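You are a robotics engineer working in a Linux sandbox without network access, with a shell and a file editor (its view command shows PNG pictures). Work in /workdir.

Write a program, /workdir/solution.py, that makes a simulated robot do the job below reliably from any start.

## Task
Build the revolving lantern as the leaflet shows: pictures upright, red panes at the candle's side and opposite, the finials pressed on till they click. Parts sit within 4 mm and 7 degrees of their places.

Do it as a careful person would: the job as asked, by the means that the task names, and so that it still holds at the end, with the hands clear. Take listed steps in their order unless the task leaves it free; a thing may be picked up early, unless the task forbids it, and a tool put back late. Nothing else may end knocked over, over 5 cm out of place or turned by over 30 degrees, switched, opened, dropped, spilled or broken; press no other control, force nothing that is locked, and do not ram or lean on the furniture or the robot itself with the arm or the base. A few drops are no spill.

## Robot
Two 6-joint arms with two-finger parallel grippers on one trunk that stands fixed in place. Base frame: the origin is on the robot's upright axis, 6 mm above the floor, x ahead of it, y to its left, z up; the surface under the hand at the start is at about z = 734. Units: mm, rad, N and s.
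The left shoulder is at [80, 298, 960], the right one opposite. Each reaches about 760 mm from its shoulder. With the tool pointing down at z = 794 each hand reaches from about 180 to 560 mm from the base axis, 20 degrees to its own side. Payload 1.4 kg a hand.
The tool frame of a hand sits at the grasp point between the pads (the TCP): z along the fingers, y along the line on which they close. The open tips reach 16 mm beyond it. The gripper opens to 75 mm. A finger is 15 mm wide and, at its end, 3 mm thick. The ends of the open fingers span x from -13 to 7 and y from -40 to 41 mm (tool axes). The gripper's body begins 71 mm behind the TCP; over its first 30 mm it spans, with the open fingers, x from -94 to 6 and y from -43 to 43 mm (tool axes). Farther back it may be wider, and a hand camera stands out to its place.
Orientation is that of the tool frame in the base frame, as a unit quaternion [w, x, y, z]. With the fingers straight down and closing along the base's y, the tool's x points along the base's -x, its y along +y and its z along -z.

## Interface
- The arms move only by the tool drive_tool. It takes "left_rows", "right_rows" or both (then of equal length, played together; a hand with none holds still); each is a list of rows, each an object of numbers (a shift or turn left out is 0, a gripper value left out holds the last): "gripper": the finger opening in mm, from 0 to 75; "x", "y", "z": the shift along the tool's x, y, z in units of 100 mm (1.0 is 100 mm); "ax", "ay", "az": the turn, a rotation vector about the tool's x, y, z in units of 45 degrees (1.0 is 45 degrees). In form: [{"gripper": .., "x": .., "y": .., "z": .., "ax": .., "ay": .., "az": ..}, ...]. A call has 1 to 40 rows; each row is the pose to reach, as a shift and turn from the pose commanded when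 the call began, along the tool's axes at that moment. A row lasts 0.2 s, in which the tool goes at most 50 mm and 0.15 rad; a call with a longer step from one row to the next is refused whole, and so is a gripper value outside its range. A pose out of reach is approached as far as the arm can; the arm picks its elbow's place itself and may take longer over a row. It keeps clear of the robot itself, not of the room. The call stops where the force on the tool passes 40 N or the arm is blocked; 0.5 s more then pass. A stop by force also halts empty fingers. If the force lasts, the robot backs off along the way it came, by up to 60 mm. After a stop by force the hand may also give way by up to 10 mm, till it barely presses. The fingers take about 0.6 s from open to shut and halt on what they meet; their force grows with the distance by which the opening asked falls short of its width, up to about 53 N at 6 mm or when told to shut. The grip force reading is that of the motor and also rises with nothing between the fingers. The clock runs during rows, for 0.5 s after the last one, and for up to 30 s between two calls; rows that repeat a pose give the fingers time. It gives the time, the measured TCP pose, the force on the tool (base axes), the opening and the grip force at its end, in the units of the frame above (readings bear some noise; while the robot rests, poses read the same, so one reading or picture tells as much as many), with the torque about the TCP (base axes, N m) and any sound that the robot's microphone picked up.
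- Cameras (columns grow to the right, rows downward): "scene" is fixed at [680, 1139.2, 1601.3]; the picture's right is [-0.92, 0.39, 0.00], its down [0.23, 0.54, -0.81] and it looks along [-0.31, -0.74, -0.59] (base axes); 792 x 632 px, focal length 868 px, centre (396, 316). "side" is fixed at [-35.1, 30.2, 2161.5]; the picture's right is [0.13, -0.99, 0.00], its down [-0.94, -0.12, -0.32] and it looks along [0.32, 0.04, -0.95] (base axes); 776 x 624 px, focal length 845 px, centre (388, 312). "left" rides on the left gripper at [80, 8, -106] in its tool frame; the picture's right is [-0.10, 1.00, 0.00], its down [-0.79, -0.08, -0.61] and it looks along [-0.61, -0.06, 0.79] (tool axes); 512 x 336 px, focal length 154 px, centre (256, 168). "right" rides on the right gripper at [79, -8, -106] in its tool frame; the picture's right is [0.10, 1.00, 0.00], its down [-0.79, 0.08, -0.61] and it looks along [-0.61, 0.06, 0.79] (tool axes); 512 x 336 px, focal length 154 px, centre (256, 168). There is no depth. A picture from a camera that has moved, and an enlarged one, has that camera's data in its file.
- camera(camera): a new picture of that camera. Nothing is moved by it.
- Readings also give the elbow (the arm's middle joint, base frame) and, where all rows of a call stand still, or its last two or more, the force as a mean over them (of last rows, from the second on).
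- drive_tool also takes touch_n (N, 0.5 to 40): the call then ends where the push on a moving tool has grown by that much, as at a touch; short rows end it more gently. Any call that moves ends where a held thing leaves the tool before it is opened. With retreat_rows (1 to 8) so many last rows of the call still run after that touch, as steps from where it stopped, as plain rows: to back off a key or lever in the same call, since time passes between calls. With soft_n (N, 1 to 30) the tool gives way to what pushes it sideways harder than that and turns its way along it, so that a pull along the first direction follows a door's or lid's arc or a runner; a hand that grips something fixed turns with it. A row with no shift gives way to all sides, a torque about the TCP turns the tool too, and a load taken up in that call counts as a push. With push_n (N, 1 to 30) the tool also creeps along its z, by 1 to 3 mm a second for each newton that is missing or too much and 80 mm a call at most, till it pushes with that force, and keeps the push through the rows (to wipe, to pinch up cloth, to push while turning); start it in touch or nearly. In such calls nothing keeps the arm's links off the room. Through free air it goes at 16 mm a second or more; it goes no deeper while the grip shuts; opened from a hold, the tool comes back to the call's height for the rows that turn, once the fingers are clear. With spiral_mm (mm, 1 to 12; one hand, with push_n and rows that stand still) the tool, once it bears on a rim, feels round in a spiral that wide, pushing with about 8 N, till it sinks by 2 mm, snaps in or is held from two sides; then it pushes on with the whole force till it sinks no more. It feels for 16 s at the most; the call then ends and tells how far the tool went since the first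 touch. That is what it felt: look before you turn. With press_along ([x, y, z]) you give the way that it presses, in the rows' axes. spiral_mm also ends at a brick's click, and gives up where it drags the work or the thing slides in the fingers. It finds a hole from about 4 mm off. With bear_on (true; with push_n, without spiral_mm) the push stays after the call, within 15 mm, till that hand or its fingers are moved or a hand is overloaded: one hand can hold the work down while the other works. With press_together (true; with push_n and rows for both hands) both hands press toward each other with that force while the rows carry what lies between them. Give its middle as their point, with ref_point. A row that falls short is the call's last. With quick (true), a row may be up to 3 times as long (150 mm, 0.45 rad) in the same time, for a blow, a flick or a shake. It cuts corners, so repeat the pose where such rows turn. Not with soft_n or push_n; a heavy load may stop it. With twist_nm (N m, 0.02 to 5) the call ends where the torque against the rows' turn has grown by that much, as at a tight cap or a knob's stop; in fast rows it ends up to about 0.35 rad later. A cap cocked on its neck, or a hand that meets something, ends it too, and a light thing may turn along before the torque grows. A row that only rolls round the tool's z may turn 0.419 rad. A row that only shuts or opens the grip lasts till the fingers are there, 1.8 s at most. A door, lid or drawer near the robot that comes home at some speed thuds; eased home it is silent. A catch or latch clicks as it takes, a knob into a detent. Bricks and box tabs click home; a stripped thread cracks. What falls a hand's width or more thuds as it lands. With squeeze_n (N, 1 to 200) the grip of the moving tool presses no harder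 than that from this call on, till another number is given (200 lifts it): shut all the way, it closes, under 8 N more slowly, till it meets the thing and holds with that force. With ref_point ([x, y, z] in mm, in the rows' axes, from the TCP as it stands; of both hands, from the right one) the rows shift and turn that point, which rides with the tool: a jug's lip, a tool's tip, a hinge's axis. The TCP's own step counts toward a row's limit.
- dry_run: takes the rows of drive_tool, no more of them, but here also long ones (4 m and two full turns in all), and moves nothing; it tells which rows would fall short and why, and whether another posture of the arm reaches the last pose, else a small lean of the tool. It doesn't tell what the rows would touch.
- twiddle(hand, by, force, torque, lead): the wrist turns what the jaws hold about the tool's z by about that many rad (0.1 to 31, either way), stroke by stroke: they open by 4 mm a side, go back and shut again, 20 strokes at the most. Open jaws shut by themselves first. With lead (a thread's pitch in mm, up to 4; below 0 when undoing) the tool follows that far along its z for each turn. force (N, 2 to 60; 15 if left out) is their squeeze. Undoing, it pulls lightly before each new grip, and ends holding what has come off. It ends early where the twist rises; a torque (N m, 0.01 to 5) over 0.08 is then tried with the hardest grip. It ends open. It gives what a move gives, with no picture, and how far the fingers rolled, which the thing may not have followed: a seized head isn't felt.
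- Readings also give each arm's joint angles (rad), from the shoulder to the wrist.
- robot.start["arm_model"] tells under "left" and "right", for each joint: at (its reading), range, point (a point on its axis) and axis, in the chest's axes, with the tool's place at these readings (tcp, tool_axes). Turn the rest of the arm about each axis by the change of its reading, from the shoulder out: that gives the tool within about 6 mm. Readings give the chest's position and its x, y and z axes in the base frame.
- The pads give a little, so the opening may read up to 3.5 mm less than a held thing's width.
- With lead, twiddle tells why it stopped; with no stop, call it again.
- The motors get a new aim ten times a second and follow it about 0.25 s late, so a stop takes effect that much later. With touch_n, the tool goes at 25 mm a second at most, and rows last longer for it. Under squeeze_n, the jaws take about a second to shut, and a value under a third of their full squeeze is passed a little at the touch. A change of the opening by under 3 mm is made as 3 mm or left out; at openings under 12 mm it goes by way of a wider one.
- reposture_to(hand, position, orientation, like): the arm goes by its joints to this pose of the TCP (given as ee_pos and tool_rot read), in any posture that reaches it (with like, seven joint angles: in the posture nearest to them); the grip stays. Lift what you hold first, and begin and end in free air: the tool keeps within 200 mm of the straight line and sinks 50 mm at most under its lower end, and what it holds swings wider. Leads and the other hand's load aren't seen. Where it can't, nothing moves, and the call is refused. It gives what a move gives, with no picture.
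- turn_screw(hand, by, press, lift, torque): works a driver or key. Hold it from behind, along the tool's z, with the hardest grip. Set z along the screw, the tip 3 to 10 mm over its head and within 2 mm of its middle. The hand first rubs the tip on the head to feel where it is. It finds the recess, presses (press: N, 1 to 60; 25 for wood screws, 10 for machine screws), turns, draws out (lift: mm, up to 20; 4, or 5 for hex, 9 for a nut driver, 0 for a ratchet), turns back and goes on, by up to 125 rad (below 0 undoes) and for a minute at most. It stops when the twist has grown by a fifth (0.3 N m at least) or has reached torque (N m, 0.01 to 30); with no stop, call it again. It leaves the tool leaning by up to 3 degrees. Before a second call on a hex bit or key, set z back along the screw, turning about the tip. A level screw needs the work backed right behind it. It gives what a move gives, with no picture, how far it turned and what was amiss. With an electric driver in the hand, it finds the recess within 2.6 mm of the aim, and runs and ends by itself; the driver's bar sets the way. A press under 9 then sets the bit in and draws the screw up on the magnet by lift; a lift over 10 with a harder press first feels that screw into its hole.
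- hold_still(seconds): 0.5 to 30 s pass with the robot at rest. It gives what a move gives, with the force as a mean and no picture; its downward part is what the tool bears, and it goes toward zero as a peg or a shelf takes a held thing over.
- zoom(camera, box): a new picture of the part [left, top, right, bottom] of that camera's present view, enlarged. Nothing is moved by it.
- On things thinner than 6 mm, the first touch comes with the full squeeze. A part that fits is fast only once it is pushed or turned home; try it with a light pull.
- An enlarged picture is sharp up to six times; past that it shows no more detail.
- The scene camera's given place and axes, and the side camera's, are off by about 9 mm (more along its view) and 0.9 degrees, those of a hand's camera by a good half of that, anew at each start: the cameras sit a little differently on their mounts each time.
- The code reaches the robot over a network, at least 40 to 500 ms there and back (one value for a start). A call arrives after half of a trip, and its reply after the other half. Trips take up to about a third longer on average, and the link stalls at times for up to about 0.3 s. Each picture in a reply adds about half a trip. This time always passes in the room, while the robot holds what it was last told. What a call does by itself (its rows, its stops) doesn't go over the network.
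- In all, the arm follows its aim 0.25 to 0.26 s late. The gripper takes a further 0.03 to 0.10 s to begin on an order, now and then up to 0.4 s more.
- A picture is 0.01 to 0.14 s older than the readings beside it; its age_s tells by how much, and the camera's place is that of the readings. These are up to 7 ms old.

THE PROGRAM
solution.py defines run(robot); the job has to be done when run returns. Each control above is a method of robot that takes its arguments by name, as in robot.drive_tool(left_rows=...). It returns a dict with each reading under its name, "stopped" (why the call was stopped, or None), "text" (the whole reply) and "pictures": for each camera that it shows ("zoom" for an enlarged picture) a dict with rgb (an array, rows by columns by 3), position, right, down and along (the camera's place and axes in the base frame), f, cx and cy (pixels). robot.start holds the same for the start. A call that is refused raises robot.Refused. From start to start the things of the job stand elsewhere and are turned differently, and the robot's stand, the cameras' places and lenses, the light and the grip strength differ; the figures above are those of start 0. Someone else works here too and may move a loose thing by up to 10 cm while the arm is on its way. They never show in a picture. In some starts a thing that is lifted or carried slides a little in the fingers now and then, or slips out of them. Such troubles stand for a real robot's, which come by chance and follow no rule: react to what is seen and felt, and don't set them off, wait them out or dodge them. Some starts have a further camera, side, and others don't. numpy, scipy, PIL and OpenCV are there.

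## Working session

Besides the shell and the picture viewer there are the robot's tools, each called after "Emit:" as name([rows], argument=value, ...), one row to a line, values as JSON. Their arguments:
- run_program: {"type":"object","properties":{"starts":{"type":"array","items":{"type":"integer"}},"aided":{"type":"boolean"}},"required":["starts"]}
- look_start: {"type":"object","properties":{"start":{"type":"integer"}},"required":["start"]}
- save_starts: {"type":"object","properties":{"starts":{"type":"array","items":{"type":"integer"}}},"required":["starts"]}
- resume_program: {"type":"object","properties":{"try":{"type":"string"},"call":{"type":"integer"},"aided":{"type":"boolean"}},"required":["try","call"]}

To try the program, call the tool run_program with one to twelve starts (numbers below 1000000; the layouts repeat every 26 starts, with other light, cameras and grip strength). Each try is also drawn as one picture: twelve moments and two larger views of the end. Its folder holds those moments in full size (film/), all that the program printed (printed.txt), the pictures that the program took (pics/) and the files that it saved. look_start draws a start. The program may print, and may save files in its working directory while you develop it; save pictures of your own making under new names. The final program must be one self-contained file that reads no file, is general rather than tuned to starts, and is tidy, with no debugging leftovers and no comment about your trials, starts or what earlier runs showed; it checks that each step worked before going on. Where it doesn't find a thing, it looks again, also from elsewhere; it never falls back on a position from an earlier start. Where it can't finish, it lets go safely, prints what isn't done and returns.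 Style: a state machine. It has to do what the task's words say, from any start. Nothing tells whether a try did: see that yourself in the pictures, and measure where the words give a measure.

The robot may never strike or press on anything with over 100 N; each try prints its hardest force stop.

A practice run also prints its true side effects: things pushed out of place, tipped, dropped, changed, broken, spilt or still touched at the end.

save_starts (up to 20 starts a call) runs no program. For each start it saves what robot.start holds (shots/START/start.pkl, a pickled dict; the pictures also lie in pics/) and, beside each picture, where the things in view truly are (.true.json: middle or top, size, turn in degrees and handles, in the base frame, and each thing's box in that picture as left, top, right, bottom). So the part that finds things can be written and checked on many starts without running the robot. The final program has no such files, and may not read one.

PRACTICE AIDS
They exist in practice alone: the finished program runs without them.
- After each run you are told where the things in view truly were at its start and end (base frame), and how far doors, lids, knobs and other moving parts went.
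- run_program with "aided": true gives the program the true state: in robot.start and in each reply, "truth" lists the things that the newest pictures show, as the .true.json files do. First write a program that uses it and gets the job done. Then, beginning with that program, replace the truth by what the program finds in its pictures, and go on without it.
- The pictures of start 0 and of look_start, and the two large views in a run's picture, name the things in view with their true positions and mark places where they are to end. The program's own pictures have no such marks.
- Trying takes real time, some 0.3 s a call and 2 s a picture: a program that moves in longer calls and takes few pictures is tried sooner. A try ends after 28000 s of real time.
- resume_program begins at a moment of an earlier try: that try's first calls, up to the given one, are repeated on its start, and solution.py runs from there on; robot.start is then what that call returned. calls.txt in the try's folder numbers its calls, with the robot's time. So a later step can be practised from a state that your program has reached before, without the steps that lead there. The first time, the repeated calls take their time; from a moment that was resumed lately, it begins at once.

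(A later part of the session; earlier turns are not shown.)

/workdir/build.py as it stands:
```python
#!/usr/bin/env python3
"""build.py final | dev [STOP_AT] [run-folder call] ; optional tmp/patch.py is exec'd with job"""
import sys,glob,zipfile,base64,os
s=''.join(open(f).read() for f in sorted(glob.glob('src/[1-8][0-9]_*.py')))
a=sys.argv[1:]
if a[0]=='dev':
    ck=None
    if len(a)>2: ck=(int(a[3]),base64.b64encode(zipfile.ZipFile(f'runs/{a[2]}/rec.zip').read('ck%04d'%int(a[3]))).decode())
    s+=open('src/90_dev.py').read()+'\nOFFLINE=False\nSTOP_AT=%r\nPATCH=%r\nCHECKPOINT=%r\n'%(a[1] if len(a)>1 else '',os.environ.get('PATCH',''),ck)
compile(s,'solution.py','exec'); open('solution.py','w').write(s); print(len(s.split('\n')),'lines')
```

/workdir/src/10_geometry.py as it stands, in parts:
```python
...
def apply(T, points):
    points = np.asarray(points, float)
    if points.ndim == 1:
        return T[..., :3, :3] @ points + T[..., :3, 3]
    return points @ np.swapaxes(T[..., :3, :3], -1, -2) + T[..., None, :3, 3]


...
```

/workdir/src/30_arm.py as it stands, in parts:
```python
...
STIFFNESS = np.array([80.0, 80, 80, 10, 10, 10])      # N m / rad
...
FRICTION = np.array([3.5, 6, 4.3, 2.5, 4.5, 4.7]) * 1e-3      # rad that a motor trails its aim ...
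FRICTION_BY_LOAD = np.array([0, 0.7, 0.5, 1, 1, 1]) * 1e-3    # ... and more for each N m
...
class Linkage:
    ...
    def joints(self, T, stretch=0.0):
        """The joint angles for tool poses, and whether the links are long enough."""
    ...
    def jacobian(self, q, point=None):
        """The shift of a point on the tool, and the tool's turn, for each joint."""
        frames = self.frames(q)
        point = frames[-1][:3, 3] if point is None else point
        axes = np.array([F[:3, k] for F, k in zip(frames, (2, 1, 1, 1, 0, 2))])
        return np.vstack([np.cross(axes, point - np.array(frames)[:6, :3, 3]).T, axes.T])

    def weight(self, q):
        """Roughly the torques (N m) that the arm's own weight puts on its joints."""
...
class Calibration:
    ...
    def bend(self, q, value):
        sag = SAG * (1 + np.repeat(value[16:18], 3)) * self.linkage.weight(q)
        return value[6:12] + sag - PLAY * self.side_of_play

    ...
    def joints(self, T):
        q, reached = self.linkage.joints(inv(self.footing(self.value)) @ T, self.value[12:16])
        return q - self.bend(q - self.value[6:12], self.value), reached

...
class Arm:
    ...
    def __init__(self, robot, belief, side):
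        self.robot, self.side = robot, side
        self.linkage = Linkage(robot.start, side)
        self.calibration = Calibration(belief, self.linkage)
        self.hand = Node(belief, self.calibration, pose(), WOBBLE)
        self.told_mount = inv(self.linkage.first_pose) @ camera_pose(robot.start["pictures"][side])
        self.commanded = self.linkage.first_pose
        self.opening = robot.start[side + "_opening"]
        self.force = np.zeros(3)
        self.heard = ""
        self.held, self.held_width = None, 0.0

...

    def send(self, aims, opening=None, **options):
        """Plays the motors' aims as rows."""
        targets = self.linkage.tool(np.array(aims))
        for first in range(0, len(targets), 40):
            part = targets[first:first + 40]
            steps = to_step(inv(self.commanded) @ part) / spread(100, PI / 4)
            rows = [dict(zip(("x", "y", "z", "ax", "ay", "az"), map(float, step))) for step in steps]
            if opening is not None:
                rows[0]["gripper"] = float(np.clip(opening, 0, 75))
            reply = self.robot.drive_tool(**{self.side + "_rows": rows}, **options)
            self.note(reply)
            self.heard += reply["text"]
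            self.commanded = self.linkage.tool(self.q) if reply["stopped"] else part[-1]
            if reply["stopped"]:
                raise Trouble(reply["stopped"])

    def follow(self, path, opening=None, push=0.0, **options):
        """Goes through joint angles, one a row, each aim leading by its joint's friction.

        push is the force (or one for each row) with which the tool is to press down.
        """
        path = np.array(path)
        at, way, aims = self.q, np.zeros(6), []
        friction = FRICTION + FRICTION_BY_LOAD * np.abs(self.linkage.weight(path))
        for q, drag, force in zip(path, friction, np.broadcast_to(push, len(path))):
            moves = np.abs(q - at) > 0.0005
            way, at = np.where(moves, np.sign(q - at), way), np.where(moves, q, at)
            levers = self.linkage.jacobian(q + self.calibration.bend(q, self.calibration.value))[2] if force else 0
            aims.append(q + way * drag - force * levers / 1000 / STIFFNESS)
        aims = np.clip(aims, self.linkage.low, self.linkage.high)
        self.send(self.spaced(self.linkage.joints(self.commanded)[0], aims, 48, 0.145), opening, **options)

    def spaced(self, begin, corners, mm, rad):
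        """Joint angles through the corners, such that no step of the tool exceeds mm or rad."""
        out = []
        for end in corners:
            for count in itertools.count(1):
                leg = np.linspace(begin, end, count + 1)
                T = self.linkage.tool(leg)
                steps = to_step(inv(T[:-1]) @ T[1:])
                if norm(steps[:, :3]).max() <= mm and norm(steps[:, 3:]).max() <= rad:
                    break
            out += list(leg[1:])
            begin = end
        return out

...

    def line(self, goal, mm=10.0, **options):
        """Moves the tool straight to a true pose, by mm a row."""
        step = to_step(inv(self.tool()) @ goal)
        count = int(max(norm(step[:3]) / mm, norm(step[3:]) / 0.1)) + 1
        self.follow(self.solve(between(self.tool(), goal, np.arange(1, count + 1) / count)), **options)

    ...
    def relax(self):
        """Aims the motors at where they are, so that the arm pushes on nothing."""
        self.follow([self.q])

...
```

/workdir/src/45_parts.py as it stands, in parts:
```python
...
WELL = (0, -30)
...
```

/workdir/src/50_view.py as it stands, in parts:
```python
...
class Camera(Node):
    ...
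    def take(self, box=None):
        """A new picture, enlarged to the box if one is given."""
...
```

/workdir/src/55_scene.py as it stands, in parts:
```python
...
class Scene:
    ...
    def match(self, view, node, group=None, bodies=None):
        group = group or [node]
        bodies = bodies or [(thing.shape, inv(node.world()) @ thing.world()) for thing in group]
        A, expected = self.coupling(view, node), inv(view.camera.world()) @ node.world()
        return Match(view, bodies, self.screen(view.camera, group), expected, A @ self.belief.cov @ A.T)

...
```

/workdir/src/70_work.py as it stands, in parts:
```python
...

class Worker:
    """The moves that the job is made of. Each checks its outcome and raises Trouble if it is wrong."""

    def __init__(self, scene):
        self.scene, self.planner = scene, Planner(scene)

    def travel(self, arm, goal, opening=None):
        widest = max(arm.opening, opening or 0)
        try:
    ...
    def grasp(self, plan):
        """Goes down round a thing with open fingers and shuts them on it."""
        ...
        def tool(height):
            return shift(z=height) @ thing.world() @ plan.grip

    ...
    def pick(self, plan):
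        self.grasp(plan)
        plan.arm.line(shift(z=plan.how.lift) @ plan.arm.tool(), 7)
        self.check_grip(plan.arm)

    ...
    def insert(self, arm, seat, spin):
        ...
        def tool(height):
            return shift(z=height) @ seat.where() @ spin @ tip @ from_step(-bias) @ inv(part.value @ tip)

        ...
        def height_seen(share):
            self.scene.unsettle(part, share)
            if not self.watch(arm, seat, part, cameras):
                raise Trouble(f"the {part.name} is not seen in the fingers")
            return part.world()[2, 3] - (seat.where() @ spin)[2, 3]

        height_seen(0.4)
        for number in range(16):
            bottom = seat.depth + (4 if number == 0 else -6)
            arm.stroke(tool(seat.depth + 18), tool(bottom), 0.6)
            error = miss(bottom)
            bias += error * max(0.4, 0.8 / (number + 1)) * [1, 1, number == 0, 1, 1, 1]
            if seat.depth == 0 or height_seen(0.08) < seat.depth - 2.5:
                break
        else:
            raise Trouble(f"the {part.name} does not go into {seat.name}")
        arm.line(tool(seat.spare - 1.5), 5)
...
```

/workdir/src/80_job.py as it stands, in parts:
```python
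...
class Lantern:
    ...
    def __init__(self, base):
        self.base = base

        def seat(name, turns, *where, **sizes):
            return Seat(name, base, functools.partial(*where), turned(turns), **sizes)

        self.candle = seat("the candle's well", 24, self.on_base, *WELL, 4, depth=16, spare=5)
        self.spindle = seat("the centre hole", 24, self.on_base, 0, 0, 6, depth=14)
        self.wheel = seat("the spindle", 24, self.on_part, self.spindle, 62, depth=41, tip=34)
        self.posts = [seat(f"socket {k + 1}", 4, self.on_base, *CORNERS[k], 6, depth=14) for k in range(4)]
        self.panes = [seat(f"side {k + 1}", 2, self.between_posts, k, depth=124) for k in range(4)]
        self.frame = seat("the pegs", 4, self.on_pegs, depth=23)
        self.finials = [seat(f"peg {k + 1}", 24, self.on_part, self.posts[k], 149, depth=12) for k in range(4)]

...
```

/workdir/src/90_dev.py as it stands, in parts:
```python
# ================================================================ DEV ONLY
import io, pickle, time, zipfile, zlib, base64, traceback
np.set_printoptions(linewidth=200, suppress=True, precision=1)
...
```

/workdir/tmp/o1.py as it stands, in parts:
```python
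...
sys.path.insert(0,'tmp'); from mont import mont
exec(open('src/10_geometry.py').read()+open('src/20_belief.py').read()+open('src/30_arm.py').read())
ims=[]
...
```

View /workdir/runs/011_start0/film.png

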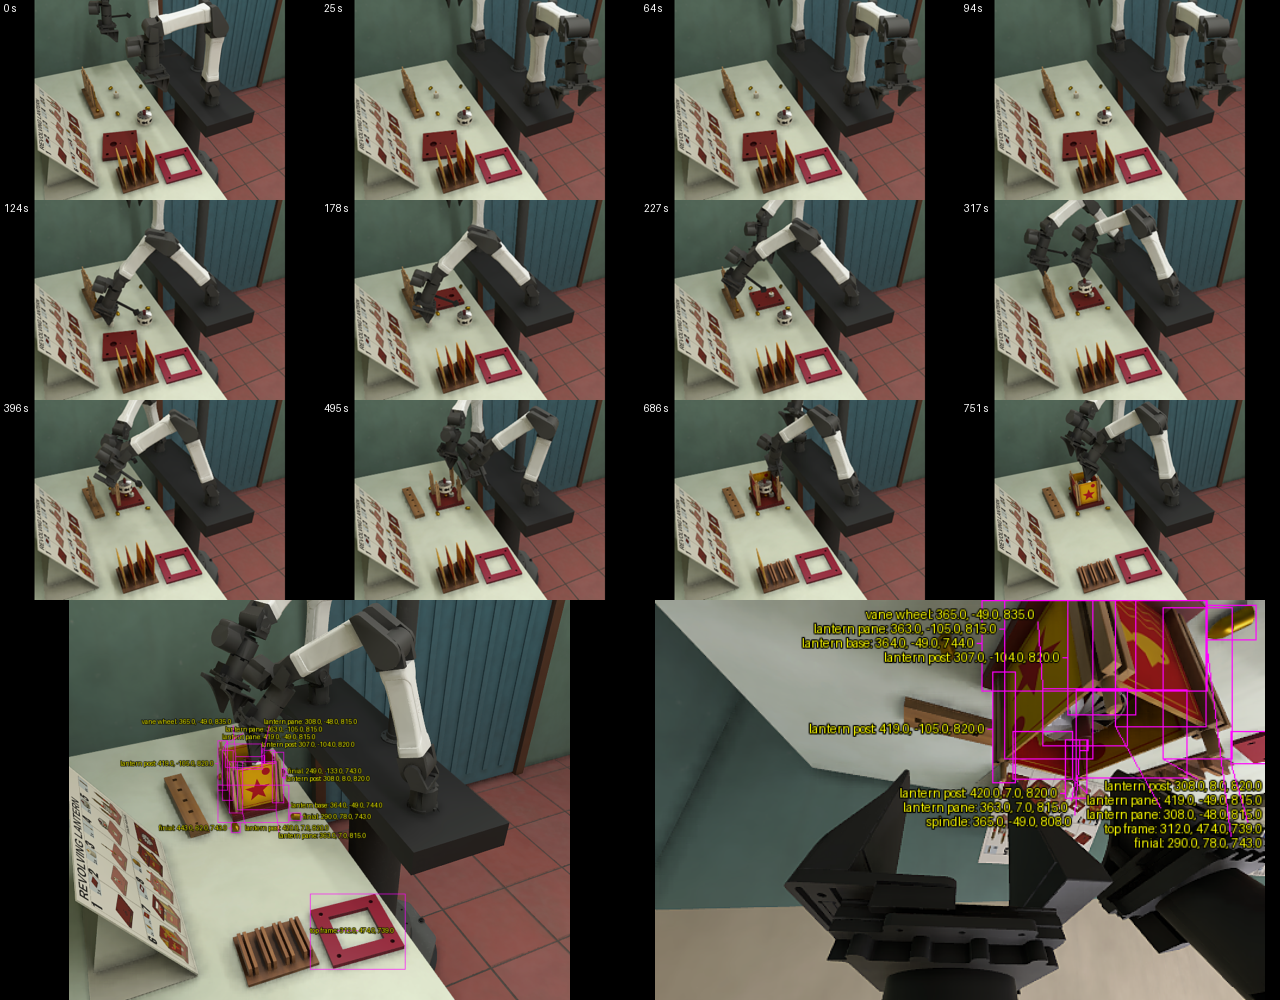

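```bash
cd /workdir && cat > tmp/ins.sh <<'EOF'
#!/bin/bash
# compact view of insertions: ins.sh log [from-call]
awk -v a=${2:-0} '$1<a{next} /INSERT/{on=1; printf "\n%s %s %s %s L%s:", $1,$3,$4,$5,gensub(/.*lean (-?[0-9]+).*/,"\\1",1); next} /==|GRASP/{on=0} /TROUBLE|TEXT/{printf " <<%s>>", substr($0,1,150)} on&&/stroke|seen|line|press|rub/{match($0,/\[[^|]*\|/); printf " %s(%s)", substr($2,1,2), substr($0,RSTART+1,RLENGTH-2)}' $1; echo
EOF
chmod +x tmp/ins.sh; tmp/ins.sh runs/011_start0/log.txt 100;  tmp/ins.sh runs/011_start9/log.txt; grep -n "look" runs/011_start0/log.txt | tail -12 | cut -c1-260
```

```text
109 spindle the centre L39: se(-5.0 0.9 30.8) st(-4.9 0.4 15.2) se(-4.2 -1.2 15.1) st(-0.6 0.1 6.9) se(-0.6 -0.0 7.0) li(0.7 0.0 0.2) se(0.8 0.1 0.2) li(0.0 0.0 0.0) se(0.6 0.0 0.4)
135 vane wheel the L30: se(0.2 2.4 60.6) st(-0.9 -0.3 44.3) se(-0.7 -2.1 44.3) st(-0.8 -0.7 33.7) se(-0.8 -0.5 33.9) li(0.3 0.1 -0.3) se(0.7 -0.1 -0.6) li(-0.0 0.0 -0.0) se(0.3 -0.1 -0.5)
161 post socket 2 L25: se(-5.7 -0.7 32.0) st(-4.1 1.1 16.0) se(-4.0 1.3 16.0) st(0.3 0.5 7.6) se(0.3 0.5 7.7) li(-0.4 0.1 1.6) se(-0.4 0.4 1.6) pr(-2.1 0.6 1.0) se(0.4 -0.2 1.2) li(-0.0 -0.0 0.0) se(-0.2 0.4 0.5)
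190 post socket 1 L32: se(-2.1 1.2 31.9) st(-3.5 0.9 15.6) se(-3.2 1.2 15.8) st(-0.2 0.5 7.5) se(-0.3 0.3 7.6) li(-0.2 -0.4 0.6) se(0.2 -0.1 0.7) li(0.0 0.0 0.0) se(0.1 0.2 0.7)
217 post socket 3 L32: se(-2.8 -2.0 33.5) st(-3.4 1.2 16.1) se(-3.2 1.8 16.4) st(-0.4 1.1 8.4) se(-0.5 -0.1 8.5) li(0.4 -1.5 0.5) se(-0.3 -0.5 0.7) li(-0.0 -0.0 0.0) se(-0.1 -0.3 0.6)
244 post socket 4 L26: se(-1.7 0.4 35.1) st(-3.0 1.7 17.3) se(-2.8 1.8 17.6) st(-0.6 0.2 7.2) se(-0.3 0.4 7.4) li(-0.3 0.1 0.8) se(-0.4 0.3 0.9) li(0.0 0.0 -0.0) se(-0.2 0.4 0.6)
270 pane side 4 L40: se(0.9 2.6 146.1) st(-2.6 1.0 125.8) se(-2.7 -2.0 124.6) st(-0.3 0.5 119.0) se(-0.2 0.9 119.1) li(-0.5 -0.3 0.1) se(0.1 -0.5 1.3) li(-0.0 0.0 0.0) se(-0.7 -0.2 -0.8)
296 pane side 1 L41: se(2.3 -1.6 148.4) st(-1.8 1.2 126.1) se(-2.1 -1.2 125.4) st(0.1 -2.2 117.4) se(0.1 -0.7 118.1) li(-0.7 0.5 0.1) se(-0.5 -0.5 -0.2) li(-0.0 -0.0 -0.0) se(-0.1 0.0 -1.0)
322 pane side 3 L30: se(0.2 1.0 144.9) st(-2.4 -0.2 127.5) se(-2.5 -2.1 127.4) st(-0.7 -1.1 118.0) se(-0.4 -0.7 117.6) li(-0.2 0.3 -0.9) se(-0.1 -0.4 -0.8) li(0.0 0.0 -0.0) se(0.2 0.3 -1.3)
348 pane side 2 L40: se(-0.5 2.7 144.0) st(-2.8 1.3 126.0) se(-2.1 -0.9 126.7) st(-0.6 -2.9 116.9) se(-0.6 -0.7 116.7) li(-0.3 0.6 0.6) se(-0.7 -1.8 0.1) li(0.0 -0.0 -0.0) se(-0.4 -1.3 -0.7)

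53 finial a free L25: se(-0.7 1.0 22.3) st(-2.2 0.5 2.9) li(-2.3 -0.2 2.2) li(-0.0 -0.0 0.0) se(1.7 -0.6 0.0)
70 finial a free L16: se(-0.1 -0.1 18.9) st(-1.7 0.4 2.9) li(-1.6 -0.0 0.2) li(-0.0 -0.0 0.0) se(-1.7 2.1 -0.0)
86 finial a free L24: se(-1.9 -1.4 19.6) st(-2.1 -1.3 3.5) li(1.1 -1.6 -0.8) li(-0.0 0.0 0.0) se(0.6 -1.2 -0.0)
102 base the site L9: se(-11.2 -2.7 7.1) st(-11.6 -3.9 2.1) li(-11.1 -3.1 0.2) li(-0.0 -0.0 0.0) se(-10.8 -4.9 0.0)
120 candle the candle's L27: se(-1.5 0.8 35.9) st(-1.7 -0.2 18.9) se(-1.9 -1.4 18.8) st(-0.8 -2.7 9.6) se(-0.6 -0.4 9.3) li(-0.5 0.6 3.0) se(-0.8 -0.2 2.8) li(0.0 0.0 0.0) se(-0.7 -0.1 2.3)
146 spindle the centre L29: se(-6.0 0.3 32.4) st(-4.9 -0.3 15.2) se(-5.2 -1.2 15.1) st(0.2 -1.0 7.3) se(-0.4 0.0 7.1) li(0.3 -0.5 0.5) se(0.3 -0.5 0.3) li(0.0 0.0 0.0) se(0.4 -0.3 0.4) <<164 TROUBLE a pose is out of the left arm's reach>> <<166 TROUBLE no vane wheel can be brought to the spindle>> <<168 TROUBLE no vane wheel can be brought to the spindle>>
422:340   look l rack:92/6/1.7 pane:81/1/0.1
428:346   look l pane:81/0/0.6
432:349   look r whee:80/2/0.9 post:80/3/0.7 post:78/2/1.2 post:78/1/0.2 pane:79/2/0.8 pane:99/3/4.9 pane:100/1/0.1 pane:86/1/2.9
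433:350   look l whee:83/1/0.7 post:79/0/1.1 post:87/1/0.3 pane:86/1/0.3 pane:92/2/3.0 pane:85/0/0.3
436:352   look r whee:78/0/0.1 post:85/0/1.1 post:73/4/0.8 post:83/1/0.4 post:76/0/0.1 pane:81/1/0.3 pane:88/0/0.5 pane:92/2/0.1 pane:76/4/1.3
437:353   look l base:100/13/1.6 whee:71/1/0.3 post:90/0/1.4 post:72/1/1.5 post:92/4/0.4 pane:71/1/0.3 pane:77/1/0.3 pane:86/0/0.1
440:355   look r whee:80/0/0.1 post:82/2/0.3 post:88/1/1.3 post:87/0/0.2 post:66/2/0.2 pane:77/0/0.1 pane:94/0/0.1 pane:99/2/0.2 pane:89/4/1.5
441:356   look l base:100/2/0.6 whee:72/0/0.2 post:70/2/1.4 post:78/8/0.9 post:72/2/0.2 post:86/1/0.1 pane:71/0/0.1 pane:86/0/0.1 pane:100/4/0.1 pane:88/0/0.1
444:358   look r base:93/2/0.5 whee:80/0/0.1 post:94/0/0.6 post:96/1/0.9 post:96/0/0.1 post:52/1/0.1 pane:76/1/0.1 pane:100/3/0.7 pane:80/4/0.3 pane:69/2/1.7
445:359   look l base:100/4/1.0 whee:74/0/0.2 post:98/4/1.6 post:71/1/0.2 pane:98/0/0.1 pane:91/1/0.2 pane:97/5/0.4
449:363   look r base:91/0/0.1 whee:83/0/0.1 post:95/0/0.1 post:94/0/0.0 post:95/0/0.1 post:58/0/0.1 pane:79/0/0.1 pane:100/1/0.2 pane:82/1/0.0 pane:72/3/1.4
450:364   look l base:100/0/0.2 whee:76/1/0.4 post:95/2/0.2 post:67/2/2.2 post:87/5/0.3 pane:85/1/0.2 pane:77/1/0.2 pane:100/2/0.2 pane:86/1/0.7
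```

```bash
cd /workdir && sed -n 2,16p runs/011_start9/log.txt | cut -c1-100; tail -22 runs/011_start9/log.txt | cut -c1-130
python3 - <<'EOF'
p='src/30_arm.py'; s=open(p).read()
a=s.index('    def follow('); b=s.index('    def spaced(')
s=s[:a]+'''    def follow(self, path, opening=None, push=0.0):
        """Goes through joint angles, one a row, each aim leading by what friction and load take.

        push is the force (or one for each row) with which the tool is to press down.
        """
        path = np.array(path)
        at, way, aims = self.q, np.zeros(6), []
        friction = FRICTION + FRICTION_BY_LOAD * np.abs(self.linkage.weight(path))
        for q, drag, force in zip(path, friction, np.broadcast_to(push, len(path))):
            moves = np.abs(q - at) > 0.0005
            way, at = np.where(moves, np.sign(q - at), way), np.where(moves, q, at)
            aims.append(q + way * drag + (self.load - force) * self.levers(q) / STIFFNESS)
        aims = np.clip(aims, self.linkage.low, self.linkage.high)
        self.send(self.spaced(self.linkage.joints(self.commanded)[0], aims, 48, 0.145), opening)

    def levers(self, q):
        """The joints' torques (N m) for each N with which the hand lifts what it holds."""
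        if self.held is None:
            return np.zeros(6)
        q = q + self.calibration.bend(q, self.calibration.value)
        return self.linkage.jacobian(q, apply(self.linkage.tool(q) @ self.held.value, self.held.shape.middle))[2] / 1000

'''+s[b:]
s=s.replace("def send(self, aims, opening=None, **options):","def send(self, aims, opening=None):").replace('''_rows": rows}, **options)''','''_rows": rows})''')
s=s.replace("def line(self, goal, mm=10.0, **options):","def line(self, goal, mm):").replace("/ count)), **options)","/ count)))")
s=s.replace("self.held, self.held_width = None, 0.0","self.held, self.held_width, self.load = None, 0.0, 0.0")
s=s.replace('''so that the arm pushes on nothing."""
''','''so that the arm neither pushes nor lifts."""
        self.load = 0.0
''')
open(p,'w').write(s)
p='src/70_work.py'; s=open(p).read()
s=s.replace('''        self.grasp(plan)
        plan.arm.line(''','''        self.grasp(plan)
        plan.arm.load = WEIGHTS[plan.thing.name]
        plan.arm.line(''')
s=s.replace('''class Worker:''','''WEIGHTS = {"base": 3.0, "candle": 0.15, "spindle": 0.6, "vane wheel": 0.15, "post": 0.35, "pane": 0.4,
           "top frame": 0.9, "finial": 0.35}


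class Worker:''')
s=s.replace("(4 if number == 0 else -6)","(5 if number == 0 else -6)")
open(p,'w').write(s)
p='src/80_job.py'; s=open(p).read()
s=s.replace("*WELL, 4, depth=16, spare=5","*WELL, 5, depth=15, spare=4")
open(p,'w').write(s)
p='src/90_dev.py'; s=open(p).read()
s=s.replace("import io, pickle,","import warnings; warnings.filterwarnings('ignore', 'Duplicate')\nimport io, pickle,")
open(p,'w').write(s)
EOF
PATCH='for a in job.scene.arms: a.load=0.' ./build.py dev '' 011_start0 364
```

```text
1   glide l 1 [ 121.  578. 1062.] off 9 open 75.0
2   glide r 1 [ 122. -577. 1060.] off 4 open 75.0
4   identify side base:95/3/1.8 [423.7 193.6 748.4]
5   identify side fram:100/3/2.5 [264.6 390.2 742.5]
6   identify side leaf:78/3/5.9 [670.7 233.6 861.4]
7   identify side rack:94/1/2.3 [536.4 -75.2 748.4]
8   identify side rack:97/6/3.2 [423.7 517.2 753.3]
9   identify side whee:81/1/7.9 [646.9 -82.1 770.7]
10   identify side fini:93/1/2.2 [368.3 -93.3 746.8]
11   identify side fini:97/2/3.7 [378.3 -25.1 746.3]
12   identify side fini:94/43/40.5 [354.   10.3 747.1]
13   identify side fini:90/0/1.2 [315.4  -5.2 750.9]
14   identify side cand:99/0/0.7 [435.8 -66.6 760.8]
15 == CALIBRATE t=7 cpu=21
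16   glide l 1 [371. 279. 932.] off 8 open 75.0
156   look r base:100/0/0.1 cand:93/0/0.0 spin:89/0/0.5
157   look l base:89/2/0.4 cand:97/0/0.1 spin:80/0/0.1
157   seen [0.3 -0.5 0.3|-0 4 -1]
159   grip 20 [0.7 -0.6 0.9|-1 3 -1] F [ 0.2 -0.3  0.2] open 20.1
160   line  [0.0 0.0 0.0|0 0 0] F [ 0.7 -0.9 -1. ] open 20.1
161   look r base:100/0/0.1 cand:89/0/0.0 spin:89/0/0.4
162   look l base:86/0/0.1 cand:95/0/0.0 spin:82/1/0.4
162   seen [0.4 -0.3 0.4|-0 1 -0]
162 == FIT_WHEEL t=298 cpu=37
162 GRASP vane wheel left [643.4 -85.  771.4] lean 60 cost 6.1
163   glide l 2 [645. -86. 849.] off 7 open 41.1
164   look l whee:62/7/20.5
164 TROUBLE a pose is out of the left arm's reach
164 == RECOVER t=303 cpu=37
166 == SEARCH t=305 cpu=37
166 == FIT_WHEEL t=305 cpu=37
166 TROUBLE no vane wheel can be brought to the spindle
166 == RECOVER t=305 cpu=37
168 == SEARCH t=307 cpu=37
168 == FIT_WHEEL t=307 cpu=37
168 TROUBLE no vane wheel can be brought to the spindle
168 == GIVE_UP t=307 cpu=37
2071 lines
```

Emit:
resume_program(try="011_start0", call=364, aided=true)

```text
start 0: the program ran to its end; ended at 890 s after 63 calls; force stops 0; side effects: none; picture: runs/012_start0/film.png
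truly, at the start (base frame, mm): lantern base middle [494.0, 278.0, 744.0], turned 75.0 degrees; lantern post middle [537.0, -36.0, 822.0], turned -87.0 degrees; lantern post middle [540.0, -91.0, 822.0], turned -87.0 degrees; lantern post middle [543.0, -146.0, 822.0], turned -87.0 degrees; lantern post middle [545.0, -200.0, 822.0], turned -87.0 degrees; lantern pane middle [427.0, 462.0, 803.0], turned -93.0 degrees; lantern pane middle [463.0, 460.0, 803.0], turned -93.0 degrees; lantern pane middle [503.0, 458.0, 803.0], turned -93.0 degrees; lantern pane middle [539.0, 456.0, 803.0], turned -93.0 degrees; battery candle middle [407.0, -93.0, 757.0], turned 6.0 degrees; spindle middle [534.0, 19.0, 810.0], turned -87.0 degrees; vane wheel middle [336.0, 159.0, 767.0], turned -112.0 degrees; top frame middle [312.0, 474.0, 739.0], turned -5.0 degrees; finial middle [290.0, 78.0, 743.0], turned 153.0 degrees; finial middle [443.0, 62.0, 743.0], turned -85.0 degrees; finial middle [249.0, -133.0, 743.0], turned 54.0 degrees
truly, at the end (base frame, mm): lantern base middle [364.0, -49.0, 744.0], turned -90.0 degrees; lantern post middle [308.0, 8.0, 820.0], turned 0.0 degrees; lantern post middle [307.0, -104.0, 820.0], turned -90.0 degrees; lantern post middle [419.0, -105.0, 820.0], turned -90.0 degrees; lantern post middle [420.0, 7.0, 820.0], turned -90.0 degrees; lantern pane middle [419.0, -50.0, 815.0], turned 90.0 degrees; lantern pane middle [364.0, -105.0, 815.0], turned 180.0 degrees; lantern pane middle [308.0, -48.0, 815.0], turned 90.0 degrees; lantern pane middle [364.0, 7.0, 815.0], turned 179.0 degrees; battery candle middle [334.0, -48.0, 762.0], turned -24.0 degrees; spindle middle [365.0, -49.0, 808.0], turned -105.0 degrees; vane wheel middle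 [365.0, -49.0, 835.0], turned -93.0 degrees; top frame middle [365.0, -49.0, 884.0], turned -90.0 degrees; finial middle [290.0, 78.0, 743.0], turned 153.0 degrees; finial middle [420.0, 7.0, 902.0], turned 76.0 degrees; finial middle [249.0, -133.0, 743.0], turned 54.0 degrees
clicked False
calls 427 t 889.7
```

```bash
cd /workdir; grep -v glide runs/012_start0/log.txt | sed -E 's/ (post|pane|whee|spin|cand):[0-9]+\/[0-9]+\/[0-9.]+//g' | cut -c1-170
```

```text
364 == FIT_FRAME t=0 cpu=1
364 GRASP top frame left [309.7 476.  741.1] lean 20 cost 0.2
366   look l fram:99/1/0.7
367   stroke  [-1.6 1.0 27.5|3 7 3] F [-0.3  0.   1.1] open 52.0
368   stroke  [-0.1 0.5 3.4|-0 -0 -2] F [ 0.7 -0.2  0.4] open 52.0
369   stroke  [-0.8 0.7 -0.1|1 1 -0] F [-0.1 -0.6  2.3] open 52.0
370   grip 0 [-0.9 0.7 -0.2|1 2 1] F [-0.2 -0.1  3.1] open 29.2
371   line   F [-0.7  0.  -2.3] open 29.2
372   look l fram:96/0/0.5
374 INSERT top frame the pegs [365.7 -46.8 880.1] lean 20 q [-0.76  0.48  1.14  1.29 -0.2  -0.76]
375   look r base:92/0/0.4 fram:98/1/0.5
376   look l fram:98/1/0.4
376   seen [1.0 2.2 44.8|1 -1 13]
377   stroke  [-0.4 0.4 28.6|2 2 5] F [-0.1  0.  -0.2] open 29.2
378   look r base:96/0/0.1 fram:97/9/1.3
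379   look l base:88/7/1.1 fram:98/15/0.8
379   seen [-1.5 -1.9 28.4|4 1 -8]
380   stroke  [-1.2 -2.3 17.4|-2 5 -7] F [-1.2  0.  -0.1] open 29.2
381   look r base:96/0/0.1 fram:96/5/1.0
382   look l base:97/3/0.6 fram:98/2/0.3
382   seen [-1.9 -0.3 17.9|-3 4 -20]
383   line  [-0.1 0.7 1.5|-0 -2 -6] F [ 0.4 -0.4  1.6] open 29.2
384   look r base:97/0/0.1 !post:32/3/3.8 fram:91/0/0.2
385   look l base:97/0/0.1 fram:96/1/0.2
385   seen [1.0 -0.1 1.4|-1 -3 10]
387   grip 44 [0.8 -0.1 1.6|-1 -2 9] F [ 0.9 -0.7  0.4] open 44.2
388   line  [0.0 0.0 -0.0|-0 0 0] F [-0.1  0.  -0.4] open 44.2
389   look r base:98/0/0.1 fram:92/1/0.9
390   look l fram:99/5/0.6
390   seen [0.7 -0.4 1.2|1 -1 7]
390 == FIT_FINIALS t=802 cpu=9
390 GRASP finial left [443.1  65.1 745.5] lean 48 cost 2.0
392   identify left fini:88/0/1.2 [443.2  67.2 745.5]
393   stroke  [-2.2 1.4 26.6|3 5 0] F [ 0.3 -0.7  0.9] open 38.2
394   stroke  [0.0 1.8 3.5|5 7 3] F [-0.4 -0.1  0.7] open 38.2
395   stroke  [-0.6 -0.1 -0.5|1 2 2] F [-0.5 -0.1  0.9] open 38.2
396   grip 0 [0.6 -0.1 -0.7|1 -9 2] F [ 0.  -0.   0.8] open 17.3
397   line   F [ 3.  -0.1 -2.1] open 17.3
398   look l fini:74/0/0.7
400 INSERT finial peg 2 [421.8  10.4 890.8] lean -39 q [-0.35  0.65  1.13  1.31  0.72 -1.7 ]
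401   look r fram:99/1/0.4 fini:80/1/0.6
402   look l fram:94/3/1.0 fini:74/0/1.0
402   seen [1.1 2.0 32.4|-5 9 5]
403   stroke  [-0.4 -0.1 17.7|-0 -1 -1] F [ 0.1 -0.5  0. ] open 17.3
404   look r fram:97/1/0.3 fini:81/6/1.3
405   look l fram:100/1/2.1 fini:78/4/0.7
405   seen [-0.1 -0.9 17.9|6 4 -3]
406   stroke  [-0.9 -0.6 5.6|6 7 -4] F [-1.6 -0.5  0.7] open 17.3
407   look r fram:98/3/1.7 fini:84/4/1.0
408   look l fram:100/0/1.9 fini:77/0/0.1
408   seen [-0.7 -0.2 6.3|3 0 -2]
409   line  [1.0 0.6 1.6|-7 1 3] F [-0.5 -0.5  1.9] open 17.3
411   grip 32 [0.5 0.5 1.8|-7 4 3] F [-0.9 -0.4  0.1] open 32.3
412   line  [0.0 -0.0 1.6|-0 0 -0] F [ 0.8 -0.2 -1.5] open 32.3
413   look r fram:100/1/0.4 fini:91/1/0.8
414   look l fram:98/2/0.4 fini:67/2/0.4
414   seen [0.6 0.7 1.8|-10 5 -0]
414 GRASP finial left [421.6   9.8 906.2] lean 24 cost 0.4
417   look l fini:85/4/1.6
418   stroke  [-1.7 0.2 25.0|-0 10 -4] F [ 0.7 -1.4  2.1] open 38.2
419   stroke  [-0.5 0.5 4.0|3 1 3] F [ 0.5 -0.3  1.3] open 38.2
420   stroke  [0.7 -0.0 1.5|2 -6 3] F [-1.1 -0.3  0.8] open 38.2
421   grip 0 [0.5 -0.1 0.7|1 -4 3] F [-1.   0.6  0.4] open 17.3
422   press 12  F [-0.6  0.2 10.9] open 17.3
423 TEXT None ['heard: snap']
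423   press 22  F [-0.3  0.8 20.1] open 17.2
424   press 32  F [ 0.6 -0.5 28.3] open 17.2
426   grip 32  F [ 1.  -0.4  2.6] open 32.1
427   line   F [-1.5  1.2 -1.5] open 32.1
427 == FIT_FINIALS t=890 cpu=15
427 == GIVE_UP t=890 cpu=15
```

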